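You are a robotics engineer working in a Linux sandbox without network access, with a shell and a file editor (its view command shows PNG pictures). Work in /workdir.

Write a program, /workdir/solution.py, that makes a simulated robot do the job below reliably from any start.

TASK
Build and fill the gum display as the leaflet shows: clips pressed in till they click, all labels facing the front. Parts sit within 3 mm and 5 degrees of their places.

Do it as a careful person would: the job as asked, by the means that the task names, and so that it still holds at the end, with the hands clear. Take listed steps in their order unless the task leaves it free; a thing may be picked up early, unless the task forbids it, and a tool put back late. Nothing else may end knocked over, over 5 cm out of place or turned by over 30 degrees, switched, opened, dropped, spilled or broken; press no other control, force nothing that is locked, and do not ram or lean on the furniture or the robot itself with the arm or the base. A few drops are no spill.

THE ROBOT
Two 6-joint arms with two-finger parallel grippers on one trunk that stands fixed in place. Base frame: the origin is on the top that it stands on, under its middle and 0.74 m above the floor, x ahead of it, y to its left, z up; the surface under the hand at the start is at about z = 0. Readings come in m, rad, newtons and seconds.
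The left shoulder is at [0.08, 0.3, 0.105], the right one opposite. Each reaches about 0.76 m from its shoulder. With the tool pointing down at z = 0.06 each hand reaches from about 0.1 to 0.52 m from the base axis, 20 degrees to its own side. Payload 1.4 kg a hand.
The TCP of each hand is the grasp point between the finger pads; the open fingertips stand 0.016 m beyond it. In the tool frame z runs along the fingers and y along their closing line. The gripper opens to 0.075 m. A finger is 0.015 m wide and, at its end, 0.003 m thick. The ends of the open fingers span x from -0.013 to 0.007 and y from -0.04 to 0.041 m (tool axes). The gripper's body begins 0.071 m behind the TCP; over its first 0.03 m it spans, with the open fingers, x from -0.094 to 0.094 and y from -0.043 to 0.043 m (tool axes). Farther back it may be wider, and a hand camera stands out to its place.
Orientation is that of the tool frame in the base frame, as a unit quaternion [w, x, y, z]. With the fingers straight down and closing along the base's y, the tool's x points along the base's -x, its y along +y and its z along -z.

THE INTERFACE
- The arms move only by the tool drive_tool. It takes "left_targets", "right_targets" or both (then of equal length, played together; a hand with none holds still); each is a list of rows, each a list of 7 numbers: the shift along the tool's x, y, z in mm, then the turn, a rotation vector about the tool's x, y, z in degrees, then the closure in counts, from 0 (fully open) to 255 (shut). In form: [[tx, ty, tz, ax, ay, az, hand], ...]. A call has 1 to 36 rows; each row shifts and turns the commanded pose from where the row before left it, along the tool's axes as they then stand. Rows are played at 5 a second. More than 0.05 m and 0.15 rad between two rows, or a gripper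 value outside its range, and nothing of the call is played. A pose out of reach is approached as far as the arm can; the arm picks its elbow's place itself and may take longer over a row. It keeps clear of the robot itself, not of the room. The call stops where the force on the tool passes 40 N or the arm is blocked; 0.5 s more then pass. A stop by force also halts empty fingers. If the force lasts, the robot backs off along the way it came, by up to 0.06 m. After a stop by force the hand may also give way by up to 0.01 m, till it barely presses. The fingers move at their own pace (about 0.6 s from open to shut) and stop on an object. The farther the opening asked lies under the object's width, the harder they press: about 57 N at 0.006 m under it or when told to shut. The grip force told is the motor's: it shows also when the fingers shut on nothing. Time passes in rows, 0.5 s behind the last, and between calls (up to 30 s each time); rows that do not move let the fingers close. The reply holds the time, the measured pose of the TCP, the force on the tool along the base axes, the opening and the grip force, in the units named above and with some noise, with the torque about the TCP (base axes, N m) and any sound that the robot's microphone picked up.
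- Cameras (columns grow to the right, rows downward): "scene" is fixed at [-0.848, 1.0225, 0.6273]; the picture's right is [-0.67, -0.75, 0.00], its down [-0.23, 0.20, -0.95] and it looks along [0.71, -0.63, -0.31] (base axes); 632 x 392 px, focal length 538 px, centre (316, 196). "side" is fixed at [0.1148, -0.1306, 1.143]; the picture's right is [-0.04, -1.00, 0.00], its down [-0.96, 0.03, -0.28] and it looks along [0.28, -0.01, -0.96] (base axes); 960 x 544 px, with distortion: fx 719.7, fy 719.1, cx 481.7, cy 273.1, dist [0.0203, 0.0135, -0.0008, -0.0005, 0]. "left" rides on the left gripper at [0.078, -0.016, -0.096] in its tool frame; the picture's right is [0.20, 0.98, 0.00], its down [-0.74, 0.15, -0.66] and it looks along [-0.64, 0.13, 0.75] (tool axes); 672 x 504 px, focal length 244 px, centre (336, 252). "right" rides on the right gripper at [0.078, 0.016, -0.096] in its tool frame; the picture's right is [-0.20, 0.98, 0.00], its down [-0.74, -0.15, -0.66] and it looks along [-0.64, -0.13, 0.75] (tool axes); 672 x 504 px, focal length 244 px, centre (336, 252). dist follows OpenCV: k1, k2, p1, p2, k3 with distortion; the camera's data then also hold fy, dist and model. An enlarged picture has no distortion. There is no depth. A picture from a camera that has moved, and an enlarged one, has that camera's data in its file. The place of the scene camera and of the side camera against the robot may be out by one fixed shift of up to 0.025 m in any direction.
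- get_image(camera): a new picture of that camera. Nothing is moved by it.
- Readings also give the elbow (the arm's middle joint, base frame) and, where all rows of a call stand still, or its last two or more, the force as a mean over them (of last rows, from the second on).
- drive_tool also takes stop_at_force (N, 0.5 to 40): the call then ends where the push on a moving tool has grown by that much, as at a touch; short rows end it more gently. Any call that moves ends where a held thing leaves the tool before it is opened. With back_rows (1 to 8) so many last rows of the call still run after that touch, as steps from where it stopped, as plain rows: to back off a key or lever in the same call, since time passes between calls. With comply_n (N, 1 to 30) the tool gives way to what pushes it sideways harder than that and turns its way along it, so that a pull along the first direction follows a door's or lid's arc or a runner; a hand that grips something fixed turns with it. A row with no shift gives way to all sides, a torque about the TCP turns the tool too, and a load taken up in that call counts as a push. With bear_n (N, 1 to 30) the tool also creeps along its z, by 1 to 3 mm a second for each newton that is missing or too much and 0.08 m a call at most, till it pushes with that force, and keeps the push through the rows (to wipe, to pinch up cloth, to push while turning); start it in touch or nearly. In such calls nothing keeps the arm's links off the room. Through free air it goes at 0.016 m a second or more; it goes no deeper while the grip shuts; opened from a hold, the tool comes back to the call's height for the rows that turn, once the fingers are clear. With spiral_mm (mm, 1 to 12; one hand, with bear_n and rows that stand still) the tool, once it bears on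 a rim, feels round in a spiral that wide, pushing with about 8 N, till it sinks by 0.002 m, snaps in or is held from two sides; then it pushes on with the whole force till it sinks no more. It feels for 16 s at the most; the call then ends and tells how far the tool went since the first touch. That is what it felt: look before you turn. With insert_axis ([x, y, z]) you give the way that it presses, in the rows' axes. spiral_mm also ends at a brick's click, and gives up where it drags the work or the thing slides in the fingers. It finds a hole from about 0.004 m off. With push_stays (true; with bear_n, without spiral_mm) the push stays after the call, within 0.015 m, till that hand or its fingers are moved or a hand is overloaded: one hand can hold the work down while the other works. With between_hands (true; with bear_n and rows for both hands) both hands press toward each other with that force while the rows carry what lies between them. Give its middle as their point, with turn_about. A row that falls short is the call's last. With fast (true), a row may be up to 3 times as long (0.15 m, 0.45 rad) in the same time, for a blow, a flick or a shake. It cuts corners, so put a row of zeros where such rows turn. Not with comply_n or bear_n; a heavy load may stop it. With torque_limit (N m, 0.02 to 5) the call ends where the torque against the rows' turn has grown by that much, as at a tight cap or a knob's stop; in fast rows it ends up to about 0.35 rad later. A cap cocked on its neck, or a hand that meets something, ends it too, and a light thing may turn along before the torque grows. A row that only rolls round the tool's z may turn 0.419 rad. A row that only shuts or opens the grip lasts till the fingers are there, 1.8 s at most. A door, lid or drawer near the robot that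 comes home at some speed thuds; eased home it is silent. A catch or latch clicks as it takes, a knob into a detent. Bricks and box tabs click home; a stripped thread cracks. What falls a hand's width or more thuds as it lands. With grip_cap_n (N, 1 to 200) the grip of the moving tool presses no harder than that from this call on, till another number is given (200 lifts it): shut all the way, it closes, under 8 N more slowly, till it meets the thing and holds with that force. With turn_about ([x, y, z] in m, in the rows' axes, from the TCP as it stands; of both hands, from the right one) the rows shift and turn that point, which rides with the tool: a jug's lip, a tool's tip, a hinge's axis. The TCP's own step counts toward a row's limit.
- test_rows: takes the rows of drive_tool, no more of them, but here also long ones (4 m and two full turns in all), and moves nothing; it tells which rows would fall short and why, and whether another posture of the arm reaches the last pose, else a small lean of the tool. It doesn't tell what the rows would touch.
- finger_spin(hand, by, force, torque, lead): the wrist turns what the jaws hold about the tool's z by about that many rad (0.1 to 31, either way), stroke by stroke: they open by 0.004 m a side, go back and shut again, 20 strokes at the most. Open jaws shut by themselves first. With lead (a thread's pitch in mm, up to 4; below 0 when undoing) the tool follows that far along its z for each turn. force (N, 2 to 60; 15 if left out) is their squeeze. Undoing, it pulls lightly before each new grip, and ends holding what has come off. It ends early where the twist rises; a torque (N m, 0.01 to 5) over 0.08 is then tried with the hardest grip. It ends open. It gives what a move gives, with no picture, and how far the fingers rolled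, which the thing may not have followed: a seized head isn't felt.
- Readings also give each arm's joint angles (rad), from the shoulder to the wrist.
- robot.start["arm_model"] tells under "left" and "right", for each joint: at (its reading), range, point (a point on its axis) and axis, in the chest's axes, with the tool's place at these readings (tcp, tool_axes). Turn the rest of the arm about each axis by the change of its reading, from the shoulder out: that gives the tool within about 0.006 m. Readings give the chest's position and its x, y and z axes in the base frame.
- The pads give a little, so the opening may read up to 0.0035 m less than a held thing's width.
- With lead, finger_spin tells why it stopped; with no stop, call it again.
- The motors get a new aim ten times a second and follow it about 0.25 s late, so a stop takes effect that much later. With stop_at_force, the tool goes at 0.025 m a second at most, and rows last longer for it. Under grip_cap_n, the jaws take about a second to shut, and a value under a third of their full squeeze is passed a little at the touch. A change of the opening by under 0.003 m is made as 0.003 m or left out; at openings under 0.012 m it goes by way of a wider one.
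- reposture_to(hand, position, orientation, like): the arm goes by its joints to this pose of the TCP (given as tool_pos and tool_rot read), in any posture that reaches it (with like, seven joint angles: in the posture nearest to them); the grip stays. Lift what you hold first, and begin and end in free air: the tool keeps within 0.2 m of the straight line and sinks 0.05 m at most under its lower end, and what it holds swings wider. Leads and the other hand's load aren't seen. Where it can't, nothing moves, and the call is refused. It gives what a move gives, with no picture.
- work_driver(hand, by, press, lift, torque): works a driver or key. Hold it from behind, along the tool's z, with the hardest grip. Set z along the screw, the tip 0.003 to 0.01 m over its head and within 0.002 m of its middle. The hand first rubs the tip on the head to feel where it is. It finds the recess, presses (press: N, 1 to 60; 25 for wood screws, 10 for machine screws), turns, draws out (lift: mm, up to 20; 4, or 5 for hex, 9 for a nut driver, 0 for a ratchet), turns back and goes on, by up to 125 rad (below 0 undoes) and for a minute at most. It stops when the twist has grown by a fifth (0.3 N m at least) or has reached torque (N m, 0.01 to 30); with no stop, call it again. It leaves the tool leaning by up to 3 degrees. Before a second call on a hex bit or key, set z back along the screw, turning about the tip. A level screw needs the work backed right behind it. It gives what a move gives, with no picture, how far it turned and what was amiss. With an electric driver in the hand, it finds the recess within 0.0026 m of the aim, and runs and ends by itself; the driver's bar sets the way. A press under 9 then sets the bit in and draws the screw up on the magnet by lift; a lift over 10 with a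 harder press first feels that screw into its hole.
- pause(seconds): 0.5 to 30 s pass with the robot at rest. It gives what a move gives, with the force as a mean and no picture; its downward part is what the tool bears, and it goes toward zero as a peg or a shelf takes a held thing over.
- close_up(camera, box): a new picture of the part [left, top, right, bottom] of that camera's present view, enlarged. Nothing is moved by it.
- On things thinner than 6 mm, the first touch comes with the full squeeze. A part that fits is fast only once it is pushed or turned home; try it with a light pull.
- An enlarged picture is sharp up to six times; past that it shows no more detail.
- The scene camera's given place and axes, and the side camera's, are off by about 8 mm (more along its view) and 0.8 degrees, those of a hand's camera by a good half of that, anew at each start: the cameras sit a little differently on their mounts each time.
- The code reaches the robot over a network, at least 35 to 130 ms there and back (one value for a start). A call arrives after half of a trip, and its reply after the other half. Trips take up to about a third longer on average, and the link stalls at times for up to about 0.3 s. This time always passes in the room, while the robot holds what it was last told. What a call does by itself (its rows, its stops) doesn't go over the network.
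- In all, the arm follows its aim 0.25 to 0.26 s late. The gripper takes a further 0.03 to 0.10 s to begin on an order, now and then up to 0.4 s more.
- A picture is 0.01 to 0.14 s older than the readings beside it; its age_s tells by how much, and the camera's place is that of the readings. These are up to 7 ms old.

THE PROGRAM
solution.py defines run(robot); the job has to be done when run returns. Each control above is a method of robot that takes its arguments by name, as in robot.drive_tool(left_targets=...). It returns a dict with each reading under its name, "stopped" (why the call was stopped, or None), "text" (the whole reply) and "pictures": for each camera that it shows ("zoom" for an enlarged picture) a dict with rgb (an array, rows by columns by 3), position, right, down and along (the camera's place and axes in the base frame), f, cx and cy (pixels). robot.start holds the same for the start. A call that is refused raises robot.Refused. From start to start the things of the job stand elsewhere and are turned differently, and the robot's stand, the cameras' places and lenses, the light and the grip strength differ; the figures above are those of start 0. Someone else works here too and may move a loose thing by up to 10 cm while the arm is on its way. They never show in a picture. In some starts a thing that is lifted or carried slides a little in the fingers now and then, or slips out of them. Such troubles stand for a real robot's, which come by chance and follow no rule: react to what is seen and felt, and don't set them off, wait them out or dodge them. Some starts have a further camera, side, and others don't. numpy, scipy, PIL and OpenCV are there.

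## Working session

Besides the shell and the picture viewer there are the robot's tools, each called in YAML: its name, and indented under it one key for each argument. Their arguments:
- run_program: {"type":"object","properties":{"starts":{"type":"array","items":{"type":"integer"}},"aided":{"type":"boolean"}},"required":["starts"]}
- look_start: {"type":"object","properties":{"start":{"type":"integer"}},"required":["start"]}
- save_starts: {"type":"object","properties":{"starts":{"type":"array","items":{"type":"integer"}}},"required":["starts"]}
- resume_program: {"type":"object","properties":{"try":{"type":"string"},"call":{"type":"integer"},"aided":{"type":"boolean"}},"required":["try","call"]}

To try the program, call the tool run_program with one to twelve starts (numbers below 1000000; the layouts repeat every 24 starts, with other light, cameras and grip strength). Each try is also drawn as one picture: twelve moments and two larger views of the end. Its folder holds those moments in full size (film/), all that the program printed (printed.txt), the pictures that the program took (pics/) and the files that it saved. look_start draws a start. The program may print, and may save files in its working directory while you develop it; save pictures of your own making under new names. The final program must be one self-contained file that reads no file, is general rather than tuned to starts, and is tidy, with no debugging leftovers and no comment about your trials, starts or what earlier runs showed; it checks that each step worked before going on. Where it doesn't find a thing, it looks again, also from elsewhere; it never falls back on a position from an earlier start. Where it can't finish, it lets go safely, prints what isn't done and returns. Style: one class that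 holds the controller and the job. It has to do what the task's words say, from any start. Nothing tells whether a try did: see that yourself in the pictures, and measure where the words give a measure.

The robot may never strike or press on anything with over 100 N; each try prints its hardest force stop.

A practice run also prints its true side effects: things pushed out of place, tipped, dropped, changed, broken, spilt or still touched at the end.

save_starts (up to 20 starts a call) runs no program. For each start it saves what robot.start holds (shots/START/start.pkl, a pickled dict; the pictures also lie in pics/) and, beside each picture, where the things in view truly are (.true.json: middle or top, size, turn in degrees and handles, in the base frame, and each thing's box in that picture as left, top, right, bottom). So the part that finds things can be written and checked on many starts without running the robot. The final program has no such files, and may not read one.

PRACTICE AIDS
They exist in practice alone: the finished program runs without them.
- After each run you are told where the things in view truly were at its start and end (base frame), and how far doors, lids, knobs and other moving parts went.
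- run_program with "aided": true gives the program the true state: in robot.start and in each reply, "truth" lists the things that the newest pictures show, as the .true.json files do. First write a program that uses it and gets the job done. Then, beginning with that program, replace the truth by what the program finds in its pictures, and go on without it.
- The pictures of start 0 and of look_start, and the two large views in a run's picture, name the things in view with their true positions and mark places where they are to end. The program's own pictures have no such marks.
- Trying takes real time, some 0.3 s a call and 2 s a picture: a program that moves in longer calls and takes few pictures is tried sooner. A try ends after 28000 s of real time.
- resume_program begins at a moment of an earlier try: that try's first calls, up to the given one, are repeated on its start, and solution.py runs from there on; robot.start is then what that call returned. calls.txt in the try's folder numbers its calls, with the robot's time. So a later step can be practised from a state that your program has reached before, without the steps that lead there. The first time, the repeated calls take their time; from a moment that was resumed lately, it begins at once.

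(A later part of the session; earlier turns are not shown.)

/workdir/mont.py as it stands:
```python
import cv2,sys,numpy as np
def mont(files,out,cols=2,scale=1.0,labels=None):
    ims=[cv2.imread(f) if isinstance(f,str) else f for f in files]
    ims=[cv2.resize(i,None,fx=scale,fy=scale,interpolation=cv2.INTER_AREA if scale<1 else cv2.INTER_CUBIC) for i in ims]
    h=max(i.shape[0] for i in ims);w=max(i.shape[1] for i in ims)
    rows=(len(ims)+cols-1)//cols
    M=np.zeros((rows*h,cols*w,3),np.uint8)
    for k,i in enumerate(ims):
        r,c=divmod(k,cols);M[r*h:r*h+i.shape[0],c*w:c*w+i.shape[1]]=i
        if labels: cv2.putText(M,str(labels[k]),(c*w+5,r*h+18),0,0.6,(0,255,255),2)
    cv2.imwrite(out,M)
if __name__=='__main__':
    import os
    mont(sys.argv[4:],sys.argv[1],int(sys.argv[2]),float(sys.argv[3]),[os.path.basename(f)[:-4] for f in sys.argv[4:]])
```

```bash
cd /workdir && cat src/c_vision.py src/g_find.py src/d_cal.py
```

```text
# ---------------------------------------------------------------- vision

def project(view, points):
    """Pixels of points that are given in the camera's frame."""
    return points[..., :2] / np.maximum(points[..., 2:], 1e-3) * view.focal + view.centre


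def rays(view, pixels):
    """Directions, in the view's outer frame, in which pixels look."""
    flat = (np.asarray(pixels, float) - view.centre) / view.focal
    return np.concatenate([flat, np.ones(flat.shape[:-1] + (1,))], -1) @ view.pose[:3, :3].T


def on_level(view, pixels, height):
    ray, eye = rays(view, pixels), view.pose[:3, 3]
    return eye + ray * (height - eye[2]) / np.minimum(ray[..., 2:], -1e-3)


def in_picture(view, pixels, border=3):
    return ((pixels > border) & (pixels < np.array(view.rgb.shape[1::-1]) - 1 - border)).all(-1)


def sample(image, pixels):
    grid = pixels.reshape(len(pixels), -1, 2).astype(np.float32)
    values = cv2.remap(image, grid, None, cv2.INTER_LINEAR, borderMode=cv2.BORDER_REPLICATE)
    return values.reshape(pixels.shape[:-1] + image.shape[2:])


def blur(image, sigma):
    if sigma > 4 and min(image.shape[:2]) > 16:
        small = cv2.resize(image, None, fx=0.5, fy=0.5, interpolation=cv2.INTER_AREA)
        return cv2.resize(blur(small, sigma / 2), image.shape[1::-1])
    return cv2.GaussianBlur(image, (0, 0), sigma)


def paint(view, solids):
    """Marks the pixels that convex solids cover, with a margin round them."""
    mask, near = np.zeros(view.rgb.shape[:2], np.uint8), 0.01
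    for solid in solids:
        points = apply(inv(view.pose), solid)
        front, back = points[points[:, 2] > near], points[points[:, 2] <= near]
        if len(front):
            share = (front[:, None, 2:] - near) / (front[:, None, 2:] - back[:, 2:])
            cuts = (front[:, None] + share * (back - front[:, None])).reshape(-1, 3)
            pixels = project(view, np.r_[front, cuts]).clip(-2e4, 2e4)
            cv2.fillConvexPoly(mask, cv2.convexHull(pixels.round().astype(np.int32)), 1)
    return cv2.dilate(mask, np.ones((2 * round(view.focal / 75) + 1,) * 2))


def behind(hull, eye, points, grow=-1e-4):
    """Whether a convex solid lies between the eye and each point."""
    start = hull[:, :3] @ eye + hull[:, 3] - grow
    rate = (points - eye) @ hull[:, :3].T
    cross = -start / np.where(abs(rate) < 1e-12, 1e-12, rate)
    return np.where(rate <= -1e-12, cross, 0).max(1) < np.where(rate > -1e-12, cross, 1).min(1).clip(max=1)


def tones(view):
    """Lightness, redness and blueness of each pixel against the table's colour."""
    ratio = np.log((blur(np.float32(view.rgb), 0.7) / np.float32(view.table) + 0.06) / 1.06)
    red, green, blue = cv2.split(ratio)
    return (red + green + blue) / 3, red - green, blue - green


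def above(value, level, width):
    return np.clip((value - level) / width + 0.5, 0, 1)


def colour_map(view, colour):
    """How much each pixel looks like the named colour, from 0 to 255."""
    if colour in view.maps:
        return view.maps[colour]
    light, red, blue = tones(view)
    rules = {
        "other": lambda: 1 - above(-abs(blue - red / 2), -0.09, 0.05) * above(-abs(red), -0.09, 0.05)
        * above(light, -0.5, 0.2),
        "white": lambda: above(blue - red / 2 + 0.2 * light.clip(0, 0.3), 0.065, 0.07)
        * above(light, -0.55, 0.2) * above(-abs(red), -0.2, 0.1),
        "grey": lambda: above(blue - red / 2, 0.14, 0.08) * above(-abs(red + 0.08), -0.14, 0.08)
        * above(-light, 0.1, 0.15) * above(light, -0.85, 0.2),
        "dark": lambda: above(-light, 0.6, 1.2),
        "black": lambda: above(-light, 0.72, 0.35) * above(-abs(red + 0.05), -0.22, 0.1),
        "teal": lambda: above(-red, 0.4, 0.3) * above(-abs(blue - 0.22), -0.22, 0.1),
        "pale teal": lambda: above(-red, 0.2, 0.12) * above(blue, 0.0, 0.1),
        "mint": lambda: above(-red, 0.35, 0.3) * above(-blue, 0.0, 0.1),
        "strawberry": lambda: above(red, 0.22, 0.2) * above(blue, 0.12, 0.1),
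        "lemon": lambda: above(-blue - red, 0.33, 0.3) * above(red, -0.15, 0.1),
        "brown": lambda: above(red, 0.14, 0.1) * above(-blue, 0.06, 0.1) * above(blue + red, -0.25, 0.15),
    }
    view.maps[colour] = np.uint8(255 * rules[colour]())
    return view.maps[colour]


def outline(shape, T, view, blockers):
    """The edge samples of a shape at pose T that a view shows, with their pixels and normals."""
    to_camera = inv(view.pose) @ T
    eye = inv(to_camera)[:3, 3]
    edges = shape.edges
    facing = [dot(edges[:, k:k + 3], eye - edges[:, :3]) > 0 for k in (6, 9)]
    kind = edges[:, 24]
    rim = (facing[0] ^ facing[1]) & (kind != FLOOR)
    sharp = (dot(edges[:, 6:9], edges[:, 9:12]) < 0.8) | (kind == BORDER)
    seen = apply(to_camera, edges[:, :3])
    pixels = project(view, seen)
    keep = (rim | facing[0] & facing[1] & sharp) & (seen[:, 2] > 0.02) & in_picture(view, pixels)
    for hull in shape.hulls + [hull @ T for hull in blockers]:
        keep[keep] = ~behind(hull, eye, edges[keep, 21:24])
    edges, pixels, rim, kind, depth = edges[keep], pixels[keep], rim[keep], kind[keep], seen[keep, 2]

    def moved(vectors):
        return project(view, apply(to_camera, edges[:, :3] + vectors)) - pixels

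    along = moved(1e-4 * edges[:, 3:6])
    normals = unit(along)[:, ::-1] * [1, -1]
    normals *= np.where(dot(normals, moved(1e-4 * edges[:, 18:21])) < 0, -1, 1)[:, None]
    narrow = np.any([front[keep] & (abs(dot(normals, moved(edges[:, k:k + 3]))) < 2.5)
                     for front, k in zip(facing, (12, 15))], 0)
    signed = rim & (kind == TINTED)
    beyond = eye + 3 * rays(view, pixels + 2 * normals) @ T[:3, :3]
    for hull in shape.hulls[:shape.tinted]:
        signed[signed] = ~behind(hull, eye, beyond[signed])
    keep = (rim | ~narrow) & (norm(along) * depth > 0.25e-4 * view.focal)
    return Record(points=edges[keep, :3], pixels=pixels[keep], normals=normals[keep], rim=rim[keep],
                  signed=(signed | (kind >= BORDER))[keep], view=view)


def thinned(lines, count):
    pick = np.linspace(0, len(lines.points) - 1, min(count, len(lines.points))).astype(int)
    return Record(**{k: v if k == "view" else v[pick] for k, v in vars(lines).items()})


def line_jacobian(lines, T, centre):
    """How far each edge sample moves along its normal (pixels) as the pose is nudged."""
    view = lines.view
    points = apply(T, lines.points)
    seen = apply(inv(view.pose), points)
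    slope = np.c_[lines.normals, -dot(lines.normals, seen[:, :2]) / seen[:, 2]] * view.focal / seen[:, 2:]
    slope = slope @ view.pose[:3, :3].T
    return np.c_[slope, np.cross(points - apply(T, centre), slope)]


def with_edges(view, colour):
    """A copy of a view with what fits need: its contrasts, its thin edges and the slope of a colour's map."""
    mix = np.array([[0.33, 0.34, 0.33], [0.9, -0.9, 0], [-0.6, -0.6, 1.2]]) / view.table
    image = blur(cv2.transform(np.float32(view.rgb), mix), 0.7)
    dx, dy = cv2.Sobel(image, -1, 1, 0) / 8, cv2.Sobel(image, -1, 0, 1) / 8
    total = np.ones((1, 3), np.float32)
    cosine, sine = cv2.transform(dx * dx - dy * dy, total), cv2.transform(2 * dx * dy, total)
    power, angle = cv2.cartToPolar(cosine, sine)
    gx, gy = cv2.polarToCart(np.sqrt(power) * 4000, angle / 2)
    ridge = cv2.Canny(gx.astype(np.int16), gy.astype(np.int16), 24, 24, L2gradient=True) > 0
    weight = ridge / (power + (0.008 + 0.014 * image[..., 0].clip(0, 1)) ** 2)
    slopes = [cv2.Sobel(colour_map(view, colour), cv2.CV_32F, k, 1 - k, scale=1 / 8 / 255) for k in (1, 0)]
    return Record(**vars(view), contrast=image, field=cv2.merge([cosine * weight, sine * weight, *slopes]))


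def search(shape, guess, prior, view, blockers, rng):
    """Coarse-to-fine random search for the pose whose edges agree best with the picture."""
    root = np.linalg.cholesky(prior)
    steps = 1.3 * rng.standard_normal((900, 6))
    steps[0] = 0
    best, sigma = guess, None
    while sigma is None or sigma > 0.9:
        lines = thinned(outline(shape, best, view, blockers), 160)
        if len(lines.points) < 6:
            break
        J = line_jacobian(lines, best, shape.centre) @ root
        motion = J.T @ J / len(J)
        if sigma is None:
            sigma = np.clip(np.sqrt(np.trace(motion)) / 3, 1.6, 14)
        else:
            jitter = np.linalg.cholesky(np.linalg.inv(motion / sigma ** 2 + 6 * np.eye(6)))
            noise = rng.standard_normal((16 * len(steps), 6)) @ jitter.T
            steps = np.r_[steps, np.repeat(steps, 16, 0) + noise * rng.uniform(0.3, 1.5, (len(noise), 1))]
        poses = nudge(guess, steps @ root.T, shape.centre)
        pixels = project(view, apply(inv(view.pose) @ poses, lines.points))
        low = np.maximum(pixels.min((0, 1)) - 3 * sigma, 0).astype(int)
        high = np.minimum(pixels.max((0, 1)) + 3 * sigma + 2, 1e4).astype(int)
        patch = np.tanh(blur(view.field[low[1]:high[1], low[0]:high[0]], sigma) * np.float32(2.5 * sigma))
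        nx, ny = lines.normals.T
        wanted = np.c_[nx * nx - ny * ny, 2 * nx * ny, -1.5 * lines.normals * lines.signed[:, None]]
        agreement = np.einsum("hnc,nc->hn", sample(patch, pixels - low), wanted.astype(np.float32))
        score = (agreement * in_picture(view, pixels, 0)).mean(1) - 0.004 * dot(steps, steps)
        order = np.argsort(-score)[:20]
        steps, best = steps[order], poses[order[0]]
        sigma /= 1.35
    return best


def nearest_edges(lines, reach):
    """Offset along each normal to the likeliest edge nearby, and how clear that edge is."""
    offsets = np.arange(-reach - 1.5, reach + 1.51, 0.5)
    across = lines.pixels[:, None] + lines.normals[:, None] * offsets[:, None]
    along = (lines.normals[:, ::-1] * [1, -1])[:, None]
    profile = sum(sample(lines.view.contrast, across + k * along) for k in (-1.5, 0, 1.5)) / 3
    slope = norm(profile[:, 2:] - profile[:, :-2])
    before, middle, after, offsets = slope[:, :-2], slope[:, 1:-1], slope[:, 2:], offsets[2:-2]
    floor = 0.006 + 0.012 * profile[..., 0].mean(1, keepdims=True).clip(0, 1)
    clarity = ((middle >= before) & (middle >= after)) * middle ** 2 / (middle ** 2 + floor ** 2)
    pick = np.arange(len(slope)), (clarity * middle ** 0.3 * np.exp(-(offsets / reach) ** 2)).argmax(1)
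    bend = np.minimum(before[pick] - 2 * middle[pick] + after[pick], -1e-9)
    return offsets[pick[1]] + (0.25 * (before[pick] - after[pick]) / bend).clip(-0.3, 0.3), clarity[pick]


def refine(shape, start, guess, prior, view, blockers):
    """Robust least-squares fit of a shape's edges, held to the guess by the prior."""
    T, stiffness = start, np.linalg.inv(prior)
    for reach in (4, 3, 2.5, 2, 2):
        lines = outline(shape, T, view, blockers)
        if len(lines.points) < 12:
            return Record(pose=guess, guess=guess, quality=0.0, covariance=prior)
        J = line_jacobian(lines, T, shape.centre)
        offset, clarity = nearest_edges(lines, reach)
        scale = np.maximum(reach / 2.5, 0.3 * MM * norm(J[:, :3]))
        pull, step = stiffness @ gap(guess, T, shape.centre), np.zeros(6)
        for _ in range(5):
            weight = clarity / (1 + ((offset - J @ step) / scale) ** 2) ** 2 / scale ** 2
            information = J.T @ (J * weight[:, None]) + stiffness
            step = np.linalg.solve(information, J.T @ (weight * offset) + pull)
        T = nudge(T, step, shape.centre)
    quality = np.mean(clarity * np.exp(-0.5 * ((offset - J @ step) / scale) ** 2))
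    return Record(pose=T, guess=guess, quality=quality, covariance=np.linalg.inv(information))


def weighed(fit, prior, centre):
    """A fit, trusted less than its edges alone would say, blended with the guess that it began at."""
    seen = Record(pose=fit.pose, covariance=6 * fit.covariance + spread(0.1, 0.05))
    return blend(Record(pose=fit.guess, covariance=prior), seen, centre)


def label_turn(T, view, colour, blockers):
    """The turn of a pot about its axis that brings its two labels to where the picture has their colour."""
    angles, turns = np.arange(0, 360, 3) * DEG, np.arange(-90, 90, 1.5) * DEG
    eye, normals = apply(inv(T), view.pose[:3, 3]), np.tile(radial(angles), (9, 1))
    points = (POT_RADIUS * normals + np.outer(np.linspace(*LABEL_Z, 11)[1:-1].repeat(len(angles)), Z)) * MM
    pixels = project(view, apply(inv(view.pose) @ T, points))
    weights = (dot(normals, unit(eye - points)) - 0.05).clip(0) * in_picture(view, pixels)
    for hull in blockers:
        weights *= ~behind(hull @ T, eye, points)
    evidence = (weights * (sample(colour_map(view, colour), pixels) / 255 - 0.3)).reshape(9, -1).sum(0)
    labelled = above(np.cos(2 * (angles - turns[:, None])), np.cos(2 * LABEL_HALF_ANGLE), 0.3)
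    return turn(2, turns[np.argmax(labelled @ evidence - 0.2 * turns ** 2)])


def table_colour(views):
    """The yellowest of the colours that fill much of the table in these pictures."""
    logs = []
    for view in views:
        grid = np.mgrid[0:view.rgb.shape[1]:8, 0:view.rgb.shape[0] * 2 // 3:8].reshape(2, -1).T
        x, y, _ = on_level(view, grid, 0).T
        column, row = grid[(x > 0.05) & (x < 0.5) & (abs(y) < 0.55)].T
        logs.append(np.log(blur(np.float32(view.rgb), 1.5)[row, column] + 1))
    logs = np.concatenate(logs)
    logs = logs[logs[:, 1] > np.median(logs[:, 1]) - 0.4]
    hues = logs[:, ::2] - logs[:, 1:2]
    seeds = hues[::max(1, len(hues) // 250)]
    near = cdist(seeds, hues) < 0.025
    common = near.sum(1) > 0.4 * near.sum(1).max()
    hue = seeds[np.where(common, seeds[:, 0] - seeds[:, 1], -9).argmax()]
    for _ in range(8):
        near = norm(hues - hue) < 0.035
        hue = hues[near].mean(0)
    return np.exp(np.median(logs[near], 0)) - 1


def exposed(table, rgb):
    """The table's colour at the exposure of this picture."""
    ratio = np.log((blur(np.float32(rgb), 1.5)[::4, ::4].reshape(-1, 3) + 1) / (table + 1))
    alike = (np.ptp(ratio, axis=1) < 0.05) & (abs(ratio[:, 1]) < 0.5)
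    return table * np.exp(np.percentile(ratio[alike, 1], 55)) if alike.mean() > 0.03 else table


def level_grid(centre, counts, cell):
    steps = [np.arange(-count, count + 1) * cell for count in counts]
    return centre + np.stack(np.meshgrid(*steps, 0, indexing="ij"), -1)[:, :, 0]


def from_above(view, colour, grid):
    """For each point of a grid: how much it has the colour, how much it is not bare table, and if it shows."""
    seen = apply(inv(view.pose), grid)
    pixels = project(view, seen)
    tint, other = (sample(colour_map(view, name), pixels) / 255 for name in (colour, "other"))
    not_robot = (tint > 0.5) & (colour in LANE_X)
    shown = in_picture(view, pixels) & (seen[..., 2] > 0.02) & (sample(view.covered, pixels) <= not_robot)
    return np.float32([tint, np.maximum(tint, 0.4 * other), shown]) * shown


def spots(kind, views, centre, reach):
    """Places, the likeliest first, where the views agree on a patch of this kind's colour."""
    cell = kind.shape.radius / 7
    middle = np.concatenate(kind.shape.solids[:kind.shape.tinted]).mean(0)
    found, distinct = [], []
    for height in np.unique((apply(kind.rests, middle[None])[:, 0, 2] / cell / 3).round()) * cell * 3:
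        grid = level_grid(centre + height * Z, np.ceil(np.divide(reach, cell)), cell)
        tint, other, shown = sum(from_above(view, kind.colour, grid) for view in views)
        peak = blur(tint / (shown + 0.1 * len(views)), 1.5) - blur(other, 6) / (blur(shown, 6) + 0.01)
        tops = (peak == cv2.dilate(peak, np.ones((5, 5)))) & (peak > -0.1) & (tint > 0.2 * shown)
        found += zip(peak[tops], grid[tops])
    for _, spot in sorted(found, key=lambda item: -item[0]):
        if all(norm((spot - other)[:2]) > 2.5 * cell for other in distinct):
            distinct.append(spot)
    return distinct


def silhouettes(shape, poses, eye, spot, cell, size):
    """For each pose, a shape's tinted part, its plain part and a ring round both, as cast on a level grid."""
    ray = [apply(poses, solid) - eye for solid in shape.solids]
    flat = [eye - spot + r * (spot[2] - eye[2]) / np.minimum(r[..., 2:], -0.01) for r in ray]
    corners = [(2 * points[..., 1::-1] / cell + size).astype(np.int32) for points in flat]
    drawn = np.zeros((len(poses), 2 * size, 2 * size, 2), np.uint8)
    for k, far_to_near in enumerate(np.argsort([-norm(r.mean(1)) for r in ray], 0).T.tolist()):
        for number in far_to_near:
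            cv2.fillConvexPoly(drawn[k], cv2.convexHull(corners[number][k]), (255 * (number < shape.tinted), 255))
    inside, whole = cv2.split(cv2.resize(np.concatenate(drawn), None, fx=0.5, fy=0.5, interpolation=cv2.INTER_AREA))
    ring = cv2.dilate(whole, np.ones((5, 5))) - whole
    return (np.float32([inside, whole - inside, ring]).reshape(3, len(poses), -1) / 255) ** 2


def match(kind, views, spot):
    """How well each resting pose's silhouette fits near a spot (up to 1), and where it fits best."""
    cell, half, slide = kind.shape.radius / 12, 18, 7
    size, poses = 2 * half + 1, shift(spot * [1, 1, 0]) @ kind.rests
    grid = level_grid(spot, [half + slide] * 2, cell)
    eyes = np.array([view.pose[:3, 3] for view in views])
    sharpness = (eyes[:, 2] - spot[2]).clip(1e-3) / norm(eyes - spot) ** 2
    patches = np.array([from_above(view, kind.colour, grid) for view in views])
    evidence, area, doubt = 0, 0, 1e-6
    for k in np.argsort(-sharpness * patches[:, 2, half:-half, half:-half].sum((1, 2)))[:6]:
        inside, plain, ring = silhouettes(kind.shape, poses, eyes[k], spot, cell, size)
        windows = np.lib.stride_tricks.sliding_window_view(patches[k], (size, size), (1, 2))
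        tint, other, shown = windows.reshape(3, -1, size * size).swapaxes(1, 2)
        seen, clutter = inside @ shown, ring @ (other + 0.5 * (1 - shown)) / (ring.sum(1)[:, None] + 1)
        bare = plain @ (shown - other / 0.4).clip(0) / ((plain + 0.5 * inside).sum(1)[:, None] + 1)
        evidence += sharpness[k] * (inside @ tint - seen * (1.2 * clutter + 0.6 * bare))
        area += sharpness[k] * seen
        doubt = max(doubt, 0.2 * sharpness[k] * inside.sum(1).max())
    score = evidence / (area + doubt)
    return score.max(1), shift(level_grid(np.zeros(3), [slide] * 2, cell).reshape(-1, 3)[score.argmax(1)]) @ poses


def print_ahead(thing, view):
    """From 1 if a view shows that the sign or a ticket has its print in front, to -1 if it shows the reverse.

    The sign is blank behind; a ticket has its colour all over but for the price's band.
    """
    is_sign = thing.kind.name == "sign"
    patch = block(range(-80, 81, 8), [0], range(128, 169, 5)) if is_sign else block(range(-18, 19, 3), [1], (11, 13, 15))
    patch = apply(thing.pose, patch * MM)
    tint, _, shown = from_above(view, thing.kind.colour, patch[:, None])
    printed = 2 * tint - 0.5 * shown if is_sign else shown - 2 * tint
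    return printed.mean() * unit(patch.mean(0) - view.pose[:3, 3]) @ thing.pose[:3, 1]


def likeliest(scores, poses, count):
    """The best of these poses that differ clearly in how they are turned."""
    chosen = []
    for k in np.argsort(-scores):
        if len(chosen) < count and all(norm(gap(poses[k], other)[3:]) > 0.6 for other in chosen):
            chosen.append(poses[k])
    return chosen


# ---------------------------------------------------------------- the arms' own errors

# Deviations to expect of the joints' offsets, their sag per N m, the wrist's play, and the root's place and tilt.
# An arm's errors are in these units; six more tell how its camera's seat differs from its first fit.
ERROR_SPREAD = np.r_[np.array([0.7, 0.7, 0.7, 2.5, 2, 2.5, 0.03, 0.03, 0.1, 0.15, 0.08]) * DEG,
                     [15 * MM] * 3, 0.4 * DEG, DEG]
ERROR_COUNT = len(ERROR_SPREAD) + 6
USUAL_SAG = np.array([0.03, 0.02, 0.22, 0.2]) * DEG
USUAL_PLAY = 0.16 * DEG


def true_joints(errors, q):
    """Where the joints really stand at these readings."""
    values = errors[..., None, :-6] * ERROR_SPREAD
    torque = weight_torques(np.atleast_2d(q))[..., 1:5]
    true = q + values[..., :6]
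    true[..., 1:5] += (values[..., 6:10] + USUAL_SAG) * (torque - [2, 4, 0, 0])
    true[..., 3:5] += (values[..., 10:11] + USUAL_PLAY) * np.tanh(torque[..., 2:] / 0.1)
    return true if q.ndim > 1 else true[..., 0, :]


def read_joints(errors, true):
    """The readings at which the joints really stand like this."""
    q = true
    for _ in range(3):
        q = q + true - true_joints(errors, q)
    return q


def true_root(hand, errors):
    values = errors[..., 11:16] * ERROR_SPREAD[11:]
    return arm_root(hand) @ turn(0, values[..., 3], values[..., :3]) @ turn(1, values[..., 4])


def true_mount(arm, errors):
    return inv(nudge(arm.fingers.pose, errors[..., -6:] @ arm.fingers.root.T)) @ nominal_mount(arm.hand)


def calibrate(arms, sightings, base):
    """Fits each arm's errors and the base's pose to all sightings of the base; returns that pose.

    In front of its shoulder, each TCP is taken to be within a few millimetres of its reading.
    """
    def misfit(x):
        parts = [x[:, 3:]]
        for (hand, arm), errors in zip(arms.items(), np.split(x[:, 3:], 2, 1)):
            root, own = true_root(hand, errors)[:, None], [s for s in sightings if s.hand == hand]
            ahead = shift([(reach, 0.25 * SIDE[hand], 0.05) for reach in (0.25, 0.45)]) @ POINT_DOWN
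            wrong = (forward(root, true_joints(errors, inverse(arm_root(hand), ahead))) - ahead)[..., :3, 3]
            parts.append(wrong.reshape(len(x), -1) / (3 * MM))
            if own:
                q, seen, weights = (stacked(own, name) for name in ("q", "seen", "weights"))
                found = forward(root, true_joints(errors, q)) @ true_mount(arm, errors)[:, None] @ seen
                wrong = gap(found, (base @ turn(2, x[:, 2] * DEG, x[:, :3] * [MM, MM, 0]))[:, None])
                wrong = (weights @ wrong[..., None])[..., 0]
                parts.append((wrong / np.sqrt(1 + dot(wrong, wrong)[0, :, None] / tolerance)).reshape(len(x), -1))
        return np.concatenate(parts, 1)

    x = np.concatenate([np.zeros(3), *(arm.errors for arm in arms.values())])
    for tolerance in (1e3, 100, 30, 15, 15):
        rows = misfit(x + 1e-3 * np.eye(len(x) + 1, len(x), -1))
        x -= np.linalg.lstsq((rows[1:] - rows[0]).T / 1e-3, rows[0], rcond=None)[0]
    for arm, errors in zip(arms.values(), np.split(x[3:], 2)):
        arm.errors, arm.root, arm.mount = errors, true_root(arm.hand, errors), true_mount(arm, errors)
    return base @ turn(2, x[2] * DEG, x[:3] * [MM, MM, 0])


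def sighting(view, fit, centre):
    """A fit of the base, kept in the camera's frame and weighted by how far it can be trusted."""
    J = jacobian(arm_root(view.hand), view.q, apply(inv(view.tool), fit.pose[:3, 3]))
    covariance = 4 * carried(fit.covariance, -fit.pose[:3, :3] @ centre)
    covariance += (0.07 * DEG) ** 2 * J @ J.T + spread(0.3, 0.05)
    return Record(hand=view.hand, q=view.q, seen=inv(view.pose) @ fit.pose,
                  weights=np.linalg.inv(np.linalg.cholesky(covariance)))
```

```bash
cd /workdir && cat sim.py rp.py sm.py lg.sh; ls worlds; ls runs | tr '\n' ' '; df -h . | tail -1
```

```text
# whole job with perfect perception, on saved worlds
exec(open('/workdir/rp.py').read())
class Sim(Dev):
    def look(s,arm,around=None): return None
    def measure(s,arm,thing,prior): return Record(pose=thing.pose,covariance=spread(.1,.02) if thing.kind.name not in('rail','sign') else spread(1,.2),moved=False)
    def inspect(s,arm,thing): s.make_way(arm);s.go_and_see(arm,thing,[])
    def check_base(s): pass
    def read(s,r):
        super().read(r)
        for a in s.arms.values():
            if not a.asked_opening: a.opening=a.w
    def grasp(s,arm,thing,grip,*a): arm.w=grip.width;s.acts+=arm.hand[0].upper();super().grasp(arm,thing,grip,*a)
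    def set_down(s,*a): s.acts+='_';super().set_down(*a)
    def press(s,arm,T,force): s.slide(arm,T);s.clicked=force>10
    def attempt(s,f,*a):
        r=super().attempt(f,*a)
        if not r: s.acts+='?'+f.__name__[:4]
        return r
def world(st):
    w='/workdir/worlds/%d'%st;os.makedirs(w+'/sim',exist_ok=True);os.chdir(w+'/sim')
    D=Sim(Mock(None,st%24));arms,G,B=pickle.load(open(w+'/sight.pkl','rb'));D.acts=''
    for h,a in arms.items(): vars(D.arms[h]).update(vars(a))
    for n in ('survey','learn_cameras','find_base','find_fixtures','take_stock'): setattr(D,n,lambda *a:None)
    D.prepare();D.things=[Record(kind=D.kinds[n],pose=T) for n,T in pickle.load(open(w+'/stock0.pkl','rb'))];D.base=D.things[0]
    for t in truth(st%24):
        if 'pot' in t['name']: x=min(D.things,key=lambda x:norm(centre_of(x)-t['centre']));x.pose=turn(2,t['yaw']*DEG,x.pose[:3,3])
    return D
for st in map(int,sys.argv[1:] if __name__=='__main__' else []):
    t0=time.time();D=world(st);out=[]
    for pl in D.places:
        D.acts=''
        for k in range(4):
            try: D.advance(pl)
            except RuntimeError as e:
                D.acts+='!%s@%s!'%(str(e)[:11].replace(' ','-'),[f.name for f in traceback.extract_tb(e.__traceback__) if f.name not in('travel','posture','slide')][-1]);D.recover()
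                if 'no way' in str(e) or 'in sight' in str(e): break
            if pl.thing: break
        if not pl.thing:
            c=[t for t in D.loose() if t.kind is pl.kind]
            if c: D.acts+=xyz(c[0].pose).replace(' ','');pl.thing=c[0];c[0].pose=D.base.pose@pl.pose
        out.append(pl.kind.name.split()[-1][:2]+':'+D.acts)
    print(st,'%.0fs cpu %.0f'%(D.robot.t,time.time()-t0),*out,flush=True)
# offline replay helpers
import os;os.environ["OMP_NUM_THREADS"]=os.environ["OPENBLAS_NUM_THREADS"]="1"
import os,sys,glob,json,pickle,time
os.system('cd /workdir && OUT=/tmp/dev_%d.py sh mk.sh src/z_dev.py'%os.getpid())
exec(compile(open('/tmp/dev_%d.py'%os.getpid()).read(),'/tmp/dev_%d.py'%os.getpid(),'exec'))
from mont import mont
from tr import truth
def pic(f):
    p=json.load(open(f[:-4]+'.json'));p['rgb']=cv2.imread(f)[...,::-1].copy();return p
def tape(d):
    f=open(d+'/tape.pkl','rb');T=[]
    while True:
        try: T.append(pickle.load(f))
        except EOFError: return T
class Mock:
    """perfect kinematics, pictures in the order of a run"""
    offline=True
    class Refused(Exception): pass
    def __init__(s,d,start):
        s.files=[f for f in sorted(glob.glob(d+'/pics/*.png'),key=lambda f:int(os.path.basename(f).split('_')[0])) if '/000_' not in f] if d else []
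        s.start=pickle.load(open(f'/workdir/shots/{start}/start.pkl','rb'));s.r={k:v for k,v in s.start.items() if k!='pictures'};s.r['text']='';s.r['stopped']=None
        s.T={h:pose(Rotation.from_quat(np.roll(s.r[h+'_tool_rot'],-1)).as_matrix(),s.r[h+'_tool_pos']) for h in SIDE}
    def put(s,h):
        q=inverse(arm_root(h),s.T[h]);s.r[h+'_tool_pos']=s.T[h][:3,3].copy()
        s.r[h+'_joint angles']=np.insert(q*np.where([1,0,0,0,1,1],-SIDE[h],1)+[0,0,0,0,np.pi/2,0],2,0).tolist();return dict(s.r)
    def drive_tool(s,**k):
        for h in SIDE:
            for r in k.get(h+'_targets',[]):
                assert norm(np.array(r[:3]))<=50 and norm(np.array(r[3:6]))*DEG<=.15,r
                s.T[h]=s.T[h]@pose(rot(np.array(r[3:6])*DEG),np.array(r[:3])*MM);s.r[h+'_opening']=(1-r[6]/255)*.075;s.r['time_s']+=.2
            s.put(h)
        s.r['time_s']+=.6
        return dict(s.r)
    def reposture_to(s,hand,position,orientation,like): s.T[hand]=pose(Rotation.from_quat(np.roll(orientation,-1)).as_matrix(),position);return s.put(hand)
    def get_image(s,camera): return {'pictures':{camera:pic(s.files.pop(0))}}
    def close_up(s,camera,box): return {'pictures':{'zoom':pic(s.files.pop(0))}}
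def scratch():
    os.makedirs('/tmp/scr%d'%os.getpid(),exist_ok=True);os.chdir('/tmp/scr%d'%os.getpid())
def _hook(t,e,tb): print('EXC',t.__name__,e,*['\n  %s:%d %s'%(f.name,f.lineno,f.line) for f in traceback.extract_tb(tb)[-4:]])
sys.excepthook=_hook
def surveyed(s,d):
    """Dev with calibrated arms, things and the survey's views"""
    w='/workdir/worlds/%d'%s if not os.path.exists(d+'/tape.pkl') or '018_' in d else d
    scratch();D=Dev(Mock(d,s%24));arms,G,B=pickle.load(open(w+'/sight.pkl','rb'))
    for h,a in arms.items(): vars(D.arms[h]).update(vars(a))
    for a in D.arms.values(): D.park(a)
    V=D.survey() if d else None
    D.things=[Record(kind=D.kinds[n],pose=T) for n,T in pickle.load(open(w+'/stock0.pkl','rb'))];D.base=D.things[0]
    return D,V
def crop(v,p,r=50,size=260,cov=True,items=()):
    u=project(v,apply(inv(v.pose),np.array(p)));im=v.rgb[...,::-1].copy();k=size/2/r
    if cov: im[cv2.Canny(v.covered*255,50,50)>0]=(255,0,0)
    im=cv2.warpAffine(im,np.c_[np.eye(2)*k,-(u-r)*k],(size,size),flags=cv2.INTER_CUBIC)
    for t in items:
        for w in outline(t.kind.shape,t.pose,v,[]).pixels: cv2.circle(im,tuple(((w-u+r)*k*8).round().astype(int)),6,(0,0,255),-1,cv2.LINE_AA,3)
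    return im
def sees(v,p): c=apply(inv(v.pose),np.array(p));return c[2]>0 and in_picture(v,project(v,c))
def run_view(d,n,D=None):
    """the view taken at call n of a run"""
    T=tape(d) if not hasattr(run_view,'c') or run_view.c[0]!=d else run_view.c[1];run_view.c=d,T
    files=[f for f in sorted(glob.glob(d+'/pics/*.png'),key=lambda f:int(os.path.basename(f).split('_')[0])) if '/000_' not in f]
    calls=[i for i,t in enumerate(T) if t[0] in('get_image','close_up')];r=[t[2] for t in T[:n] if 'left_opening' in t[2]][-1]
    D.read(r);D.robot.robot.files=[files[calls.index(n)]];arm=D.arms[T[n][1]['camera']];return D.look(arm)
def run_dev(d):
    scratch();D=Dev(Mock(None,0));arms,G,B=pickle.load(open(d+'/sight.pkl','rb'))
    for h,a in arms.items(): vars(D.arms[h]).update(vars(a))
    D.things=[Record(kind=D.kinds[n],pose=T) for n,T in pickle.load(open(d+'/stock0.pkl','rb'))];D.base=D.things[0];return D
def fits_of(d):
    f=open(d+'/fits.pkl','rb');T=[]
    while True:
        try: T.append(pickle.load(f))
        except EOFError: return T
def replay_fit(d,D,rec):
    """view and thing (at the pose expected) of a recorded fit"""
    n,name,guess,found,q,others=rec
    D.things=[Record(kind=D.kinds[m],pose=T) for m,T in others];t=Record(kind=D.kinds[name],pose=guess);D.things.append(t)
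    D.base=[x for x in D.things if x.kind.name=='base'][0]
    return run_view(d,n,D),t
# summary of logs
import sys,re
for d in sys.argv[1:]:
    out=[];L=open(d+'/log.txt').read().split('\n')
    for l in L:
        w=l.split()
        if len(w)<3: continue
        if w[2]=='PLACE': out.append(' '+re.match(r'.*PLACE (.*) \(',l).group(1).split()[-1][:2]+':')
        elif w[2]=='grasp': out.append(w[3][0].upper())
        elif w[2]=='GAUGE': out.append('h' if w[3]=='H' else '.')
        elif w[2]=='press' and w[4]=='True': out.append(w[3])
        elif w[2]=='press' and w[3]=='33': out.append('NOCLICK')
        elif w[2]=='RESTED': out.append('_')
        elif w[2]=='FETCH': out.append('F')
        elif w[2]=='CHECK': out.append('(%s)'%w[-2].lstrip('0'))
        elif w[2]=='TROUBLE': out.append('[%s %s @%s]'%(w[0],' '.join(w[3:])[:int(70)].replace('the ','').replace(' arm was stopped: stopped in',''),'/'.join(w[-3:])))
        elif w[2]=='END': out.append(' END')
    s=''.join(out);s=re.sub(r'h{5,}',lambda m:'h%d,'%len(m.group()),s)
    print(d.split('start')[1],s.replace('...',''))
# lg.sh run from to [pattern]
awk -v a=$2 -v b=$3 '$1>=a && $1<=b' runs/$1/log.txt | grep -E "${4:-.}" | cut -d' ' -f1,3- | cut -c1-${W:-135}
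0
1
10
11
12
13
14
15
16
17
18
19
2
20
21
22
23
3
4
5
6
7
8
9
004_start0 005_start0 006_start0 007_start0 007_start1 007_start10 007_start11 007_start2 007_start3 007_start4 007_start5 007_start6 007_start7 007_start8 007_start9 008_start0 009_start0 010_start0 011_start0 012_start0 013_start0 014_start0 015_start0 015_start1 015_start3 015_start5 016_start0 017_start12 017_start13 017_start14 017_start15 017_start16 017_start17 017_start18 017_start19 017_start20 017_start21 017_start22 017_start23 018_start12 018_start13 018_start14 018_start15 018_start16 018_start17 018_start18 018_start19 018_start20 018_start21 018_start22 018_start23 019_start0 019_start18 020_start0 020_start1 020_start2 021_start1 021_start10 021_start11 021_start2 021_start3 021_start4 021_start5 021_start6 021_start7 021_start8 021_start9 022_start0 022_start1 022_start2 023_start0 023_start1 023_start10 023_start11 023_start18 023_start2 023_start3 023_start4 023_start5 023_start7 023_start8 023_start9 /dev/vda        252G  4.3G   77G   6% /
```

```bash
cd /workdir && grep -n "PLACE\|TROUBLE\|CHECK\|DONE" runs/023_start5/log.txt | cut -c1-200
```

```text
48:64 122s PLACE rail (0,-62,9 y0 t0) cpu 126
59:85 171s PLACE rail (0,-62,9 y0 t0) cpu 134
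91:125 226s DONE rail
92:125 226s PLACE mint pot (-66,19,14 y0 t0) cpu 139
134:168 272s   CHECK mint pot 0.59 True
135:168 272s DONE mint pot
136:168 272s PLACE mint pot (-66,-30,14 y0 t0) cpu 148
143:175 283s TROUBLE the mint pot is not where it should be advance grasp
145:179 291s PLACE mint pot (-66,-30,14 y0 t0) cpu 150
171:207 322s   CHECK mint pot 0.67 True
172:207 322s DONE mint pot
173:207 322s PLACE sign (0,92,14 y0 t0) cpu 156
218:266 403s   CHECK sign 0.33 True
219:266 403s DONE sign
```

```bash
cd /workdir && W=150 sh lg.sh 023_start5 125 207
```

```text
125 DONE rail
125 PLACE mint pot (-66,19,14 y0 t0) cpu 139
125  plan mint pot (327,-489,0 y0 t0) right tip(0,0,61) dir[ 0.3  0.  -1. ] w45 seat (-66,19,14 y0 t0) cost 0.9 0.5s
125  plan mint pot (199,-285,0 y14 t0) right tip(0,0,61) dir[ 0.2  0.2 -1. ] w45 seat (-66,19,14 y0 t0) cost 1.1 0.3s
130    fit r mint pot q0.78 [-1.0 1.4 -2.2 -0.2 0.2 122.8] sd [0.1 0.1 0.2 0.1 0.2 0.4]
130  plan mint pot (326,-487,-1 y122 t0) right tip(0,0,61) dir[-0.2 -0.1 -1. ] w45 seat (-66,19,14 y180 t0) cost 0.9 0.2s
130  grasp right tip(0,0,61) dir[-0.2 -0.1 -1. ] w45
132    fit r mint pot q0.78 [0.3 -0.8 -0.1 0.2 0.1 2.3] sd [0.1 0.1 0.2 0.1 0.1 0.2]
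137   settle 4 [-0.2 0.4 -1.2 0.3 0.1 0.0]
138   shut right 44.7 51.4
140    fit r mint pot q0.76 [-0.3 -0.3 -0.7 -0.6 -0.8 -1.1] sd [0.1 0.1 0.1 0.1 0.1 0.2]
140  plan mint pot (325,-486,29 y124 t0) right tip(0,0,59) dir[-0.2 -0.1 -1. ] w45 seat (-66,19,14 y180 t0) cost 0.5 0.2s
142    fit r mint pot q0.80 [-0.8 -0.4 -0.7 0.1 -0.0 -1.3] sd [0.1 0.0 0.1 0.1 0.2 0.2]
143    fit r base q0.85 [0.1 0.6 -0.1 -0.0 -0.0 0.1] sd [0.0 0.1 0.1 0.1 0.0 0.0]
143    rel r [-64.4 9.1 54.5 0.1 -0.3 178.7] sd [0.4 0.4 0.4 0.3 0.4 0.5] 
143   GAUGE - [1.6 -10.6 40.5] maxxy 11.2 maxz 40.6 doubt 0.6
145    fit r mint pot q0.83 [-1.3 -0.6 0.7 0.6 -2.5 2.8] sd [0.1 0.1 0.2 0.1 0.1 0.2]
146    fit r base q0.84 [0.3 -0.2 -0.0 -0.0 -0.0 -0.1] sd [0.0 0.1 0.1 0.1 0.0 0.0]
146    rel r [-67.5 20.6 22.0 0.5 -1.7 -176.7] sd [0.3 0.3 0.5 0.3 0.3 0.4] 
146   GAUGE - [-1.5 0.8 8.0] maxxy 2.9 maxz 8.6 doubt 0.5
148   settle 2 [0.2 -0.1 -0.3 -0.2 0.1 0.0]
150    fit r mint pot q0.81 [-1.1 -0.4 0.6 0.5 -2.6 2.9] sd [0.1 0.0 0.2 0.1 0.2 0.2]
151    fit r base q0.85 [0.3 -0.2 -0.2 0.0 -0.0 -0.1] sd [0.0 0.1 0.1 0.1 0.0 0.0]
151    rel r [-65.2 20.0 16.6 -0.2 -0.0 -179.9] sd [0.4 0.3 0.6 0.3 0.4 0.4] 
151   GAUGE - [0.8 0.3 2.6] maxxy 0.9 maxz 2.6 doubt 0.5
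154    fit r mint pot q0.83 [-1.0 -0.6 0.4 0.6 -2.4 2.6] sd [0.1 0.0 0.2 0.1 0.1 0.2]
155    fit r base q0.85 [0.2 -0.8 0.1 0.0 -0.0 -0.1] sd [0.0 0.1 0.1 0.1 0.0 0.0]
155    rel r [-66.4 20.2 22.0 0.1 0.3 -180.0] sd [0.3 0.3 0.6 0.3 0.4 0.4] 
156    fit l mint pot q0.87 [-1.2 -0.2 -2.5 -0.1 -0.9 3.3] sd [0.1 0.3 0.4 0.2 0.1 0.4]
157    fit l base q0.84 [-1.3 -0.1 -0.3 -0.0 -0.0 0.1] sd [0.1 0.1 0.1 0.1 0.1 0.0]
157    rel l [-66.3 20.2 20.2 -0.7 1.7 -179.9] sd [0.3 0.7 1.0 0.5 0.3 0.8] 
157   GAUGE H [-0.2 0.6 6.3] maxxy 0.7 maxz 6.8 doubt 0.4
158   settle 1 [0.1 -0.3 0.4 -0.1 0.0 0.1]
160    fit r mint pot q0.82 [-0.9 -0.4 0.4 0.5 -2.4 2.8] sd [0.1 0.0 0.2 0.1 0.2 0.2]
161    fit r base q0.84 [0.4 0.1 0.2 0.0 -0.0 -0.1] sd [0.0 0.1 0.1 0.1 0.0 0.0]
161    rel r [-66.3 19.3 17.0 0.3 -1.0 -179.9] sd [0.4 0.3 0.6 0.3 0.4 0.4] 
162    fit l mint pot q0.89 [-0.7 -0.7 -2.8 -0.3 -0.8 3.3] sd [0.1 0.3 0.5 0.3 0.1 0.5]
163    fit l base q0.84 [-0.9 -0.1 -0.3 -0.0 -0.0 0.1] sd [0.1 0.1 0.1 0.1 0.1 0.0]
163    rel l [-66.1 19.1 15.1 -0.5 0.4 179.7] sd [0.3 0.7 1.1 0.6 0.3 0.9] 
163   GAUGE H [-0.1 -0.4 1.1] maxxy 0.4 maxz 1.2 doubt 0.4
167    fit l mint pot q0.91 [-2.1 -1.2 -1.7 -0.3 -0.1 0.8] sd [0.1 0.2 0.3 0.2 0.1 0.5]
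168    fit l base q0.81 [-0.6 -0.0 -0.2 -0.0 -0.0 0.1] sd [0.1 0.1 0.1 0.0 0.1 0.0]
168    rel l [-67.5 18.6 12.7 -0.3 -0.1 -179.4] sd [0.3 0.6 0.9 0.5 0.3 1.0] 
168   CHECK mint pot 0.59 True
168 DONE mint pot
168 PLACE mint pot (-66,-30,14 y0 t0) cpu 148
168  plan mint pot (199,-285,0 y14 t0) right tip(0,0,61) dir[ 0.  0. -1.] w45 seat (-66,-30,14 y0 t0) cost 1.5 0.2s
173    fit r mint pot q0.78 [0.5 -0.7 -1.8 -0.5 -0.6 -24.8] sd [0.1 0.1 0.2 0.2 0.1 0.4]
173  plan mint pot (199,-289,-1 y-9 t0) right tip(0,0,61) dir[ 0.  0. -1.] w45 seat (-66,-30,14 y180 t0) cost 1.5 0.2s
173  grasp right tip(0,0,61) dir[ 0.  0. -1.] w45
175    fit r mint pot q0.21 [-1.9 3.5 1.3 0.8 0.6 -0.5] sd [0.1 0.2 0.5 0.3 0.2 1.5]
175    fit r mint pot q0.22 [4.2 2.5 -1.8 -5.0 0.8 81.6] sd [0.1 0.2 0.5 0.3 0.2 0.5]
175 TROUBLE the mint pot is not where it should be advance grasp
179    fit r base q0.85 [0.5 1.0 -0.2 0.2 -0.0 -0.1] sd [0.1 0.1 0.3 0.1 0.1 0.0]
179 PLACE mint pot (-66,-30,14 y0 t0) cpu 150
179  plan mint pot (199,-289,-1 y-9 t0) right tip(0,0,61) dir[ 0.  0. -1.] w45 seat (-66,-30,14 y180 t0) cost 1.5 0.2s
182    fit r mint pot q0.79 [0.4 2.7 -1.7 0.2 -0.5 154.5] sd [0.1 0.2 0.4 0.3 0.2 0.5]
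182  plan mint pot (184,-360,-1 y154 t0) right tip(0,0,61) dir[ 0.  0. -1.] w45 seat (-66,-30,14 y180 t0) cost 1.6 0.2s
182  grasp right tip(0,0,61) dir[ 0.  0. -1.] w45
184    fit r mint pot q0.87 [-0.9 -0.8 -0.4 -0.2 0.0 -1.7] sd [0.0 0.1 0.2 0.2 0.1 1.4]
188   settle 3 [-0.6 0.1 -0.8 -0.0 -0.2 -0.1]
189   shut right 45.0 50.9
191    fit r mint pot q0.85 [-0.3 -0.1 0.5 -0.6 0.1 1.9] sd [0.1 0.1 0.2 0.1 0.1 1.6]
191  plan mint pot (183,-360,31 y153 t0) right tip(0,0,60) dir[ 0. -0. -1.] w45 seat (-66,-30,14 y180 t0) cost 0.8 0.4s
193    fit r mint pot q0.80 [-1.0 -0.1 0.0 -0.3 0.4 3.9] sd [0.1 0.1 0.2 0.1 0.1 1.5]
194    fit r base q0.91 [-1.0 -0.7 0.2 0.1 -0.1 0.1] sd [0.1 0.1 0.1 0.1 0.1 0.0]
194    rel r [-69.7 -39.5 58.4 -0.7 0.6 -179.4] sd [0.3 0.5 0.6 0.4 0.3 1.0] 
194   GAUGE - [-3.7 -8.8 44.4] maxxy 9.7 maxz 44.8 doubt 0.7
196    fit r mint pot q0.87 [-0.8 -0.8 0.1 -0.6 0.3 3.4] sd [0.1 0.1 0.2 0.2 0.1 1.7]
197    fit r base q0.91 [-0.1 -1.8 0.4 0.1 -0.1 -0.2] sd [0.0 0.1 0.1 0.1 0.0 0.0]
197    rel r [-66.1 -32.0 22.8 -0.4 0.1 -179.9] sd [0.2 0.4 0.5 0.5 0.3 1.0] 
197   GAUGE - [-0.1 -1.3 8.8] maxxy 1.3 maxz 9.0 doubt 0.8
199   settle 2 [-0.3 -0.5 -0.2 0.0 0.3 0.1]
201    fit r mint pot q0.88 [-0.7 -0.6 0.1 -0.8 0.3 3.1] sd [0.1 0.1 0.2 0.3 0.2 1.9]
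202    fit r base q0.91 [-0.1 -0.8 0.4 0.1 -0.1 -0.1] sd [0.0 0.1 0.1 0.1 0.0 0.0]
202    rel r [-66.9 -30.9 14.9 -0.1 0.4 -179.9] sd [0.2 0.4 0.5 0.6 0.4 1.0] 
202   GAUGE - [-0.9 -0.1 0.9] maxxy 0.9 maxz 1.0 doubt 0.8
206    fit r mint pot q0.90 [-1.9 0.3 -1.2 -0.1 0.2 0.8] sd [0.0 0.1 0.2 0.3 0.1 1.8]
207    fit r base q0.91 [-0.4 -0.9 0.3 0.1 -0.0 -0.0] sd [0.0 0.1 0.1 0.1 0.1 0.0]
207    rel r [-67.5 -29.5 12.6 -0.1 0.2 -179.7] sd [0.2 0.4 0.7 0.6 0.3 2.2] 
207   CHECK mint pot 0.67 True
207 DONE mint pot
207 PLACE sign (0,92,14 y0 t0) cpu 156
207  plan sign (358,-635,4 y-178 t0) right tip(63,0,132) dir[-0.7  0.  -0.7] w3 pass (477,102,128 y-78 t51) cost 9.3 0.1s
```

```bash
cd /workdir && python mont.py /tmp/m.png 3 0.62 runs/023_start5/fit_0182_pot.jpg runs/023_start5/fit_0184_pot.jpg runs/023_start5/fit_0191_pot.jpg runs/023_start5/fit_0201_pot.jpg runs/023_start5/fit_0206_pot.jpg runs/023_start5/fit_0150_pot.jpg
```

```text
(no output)
```

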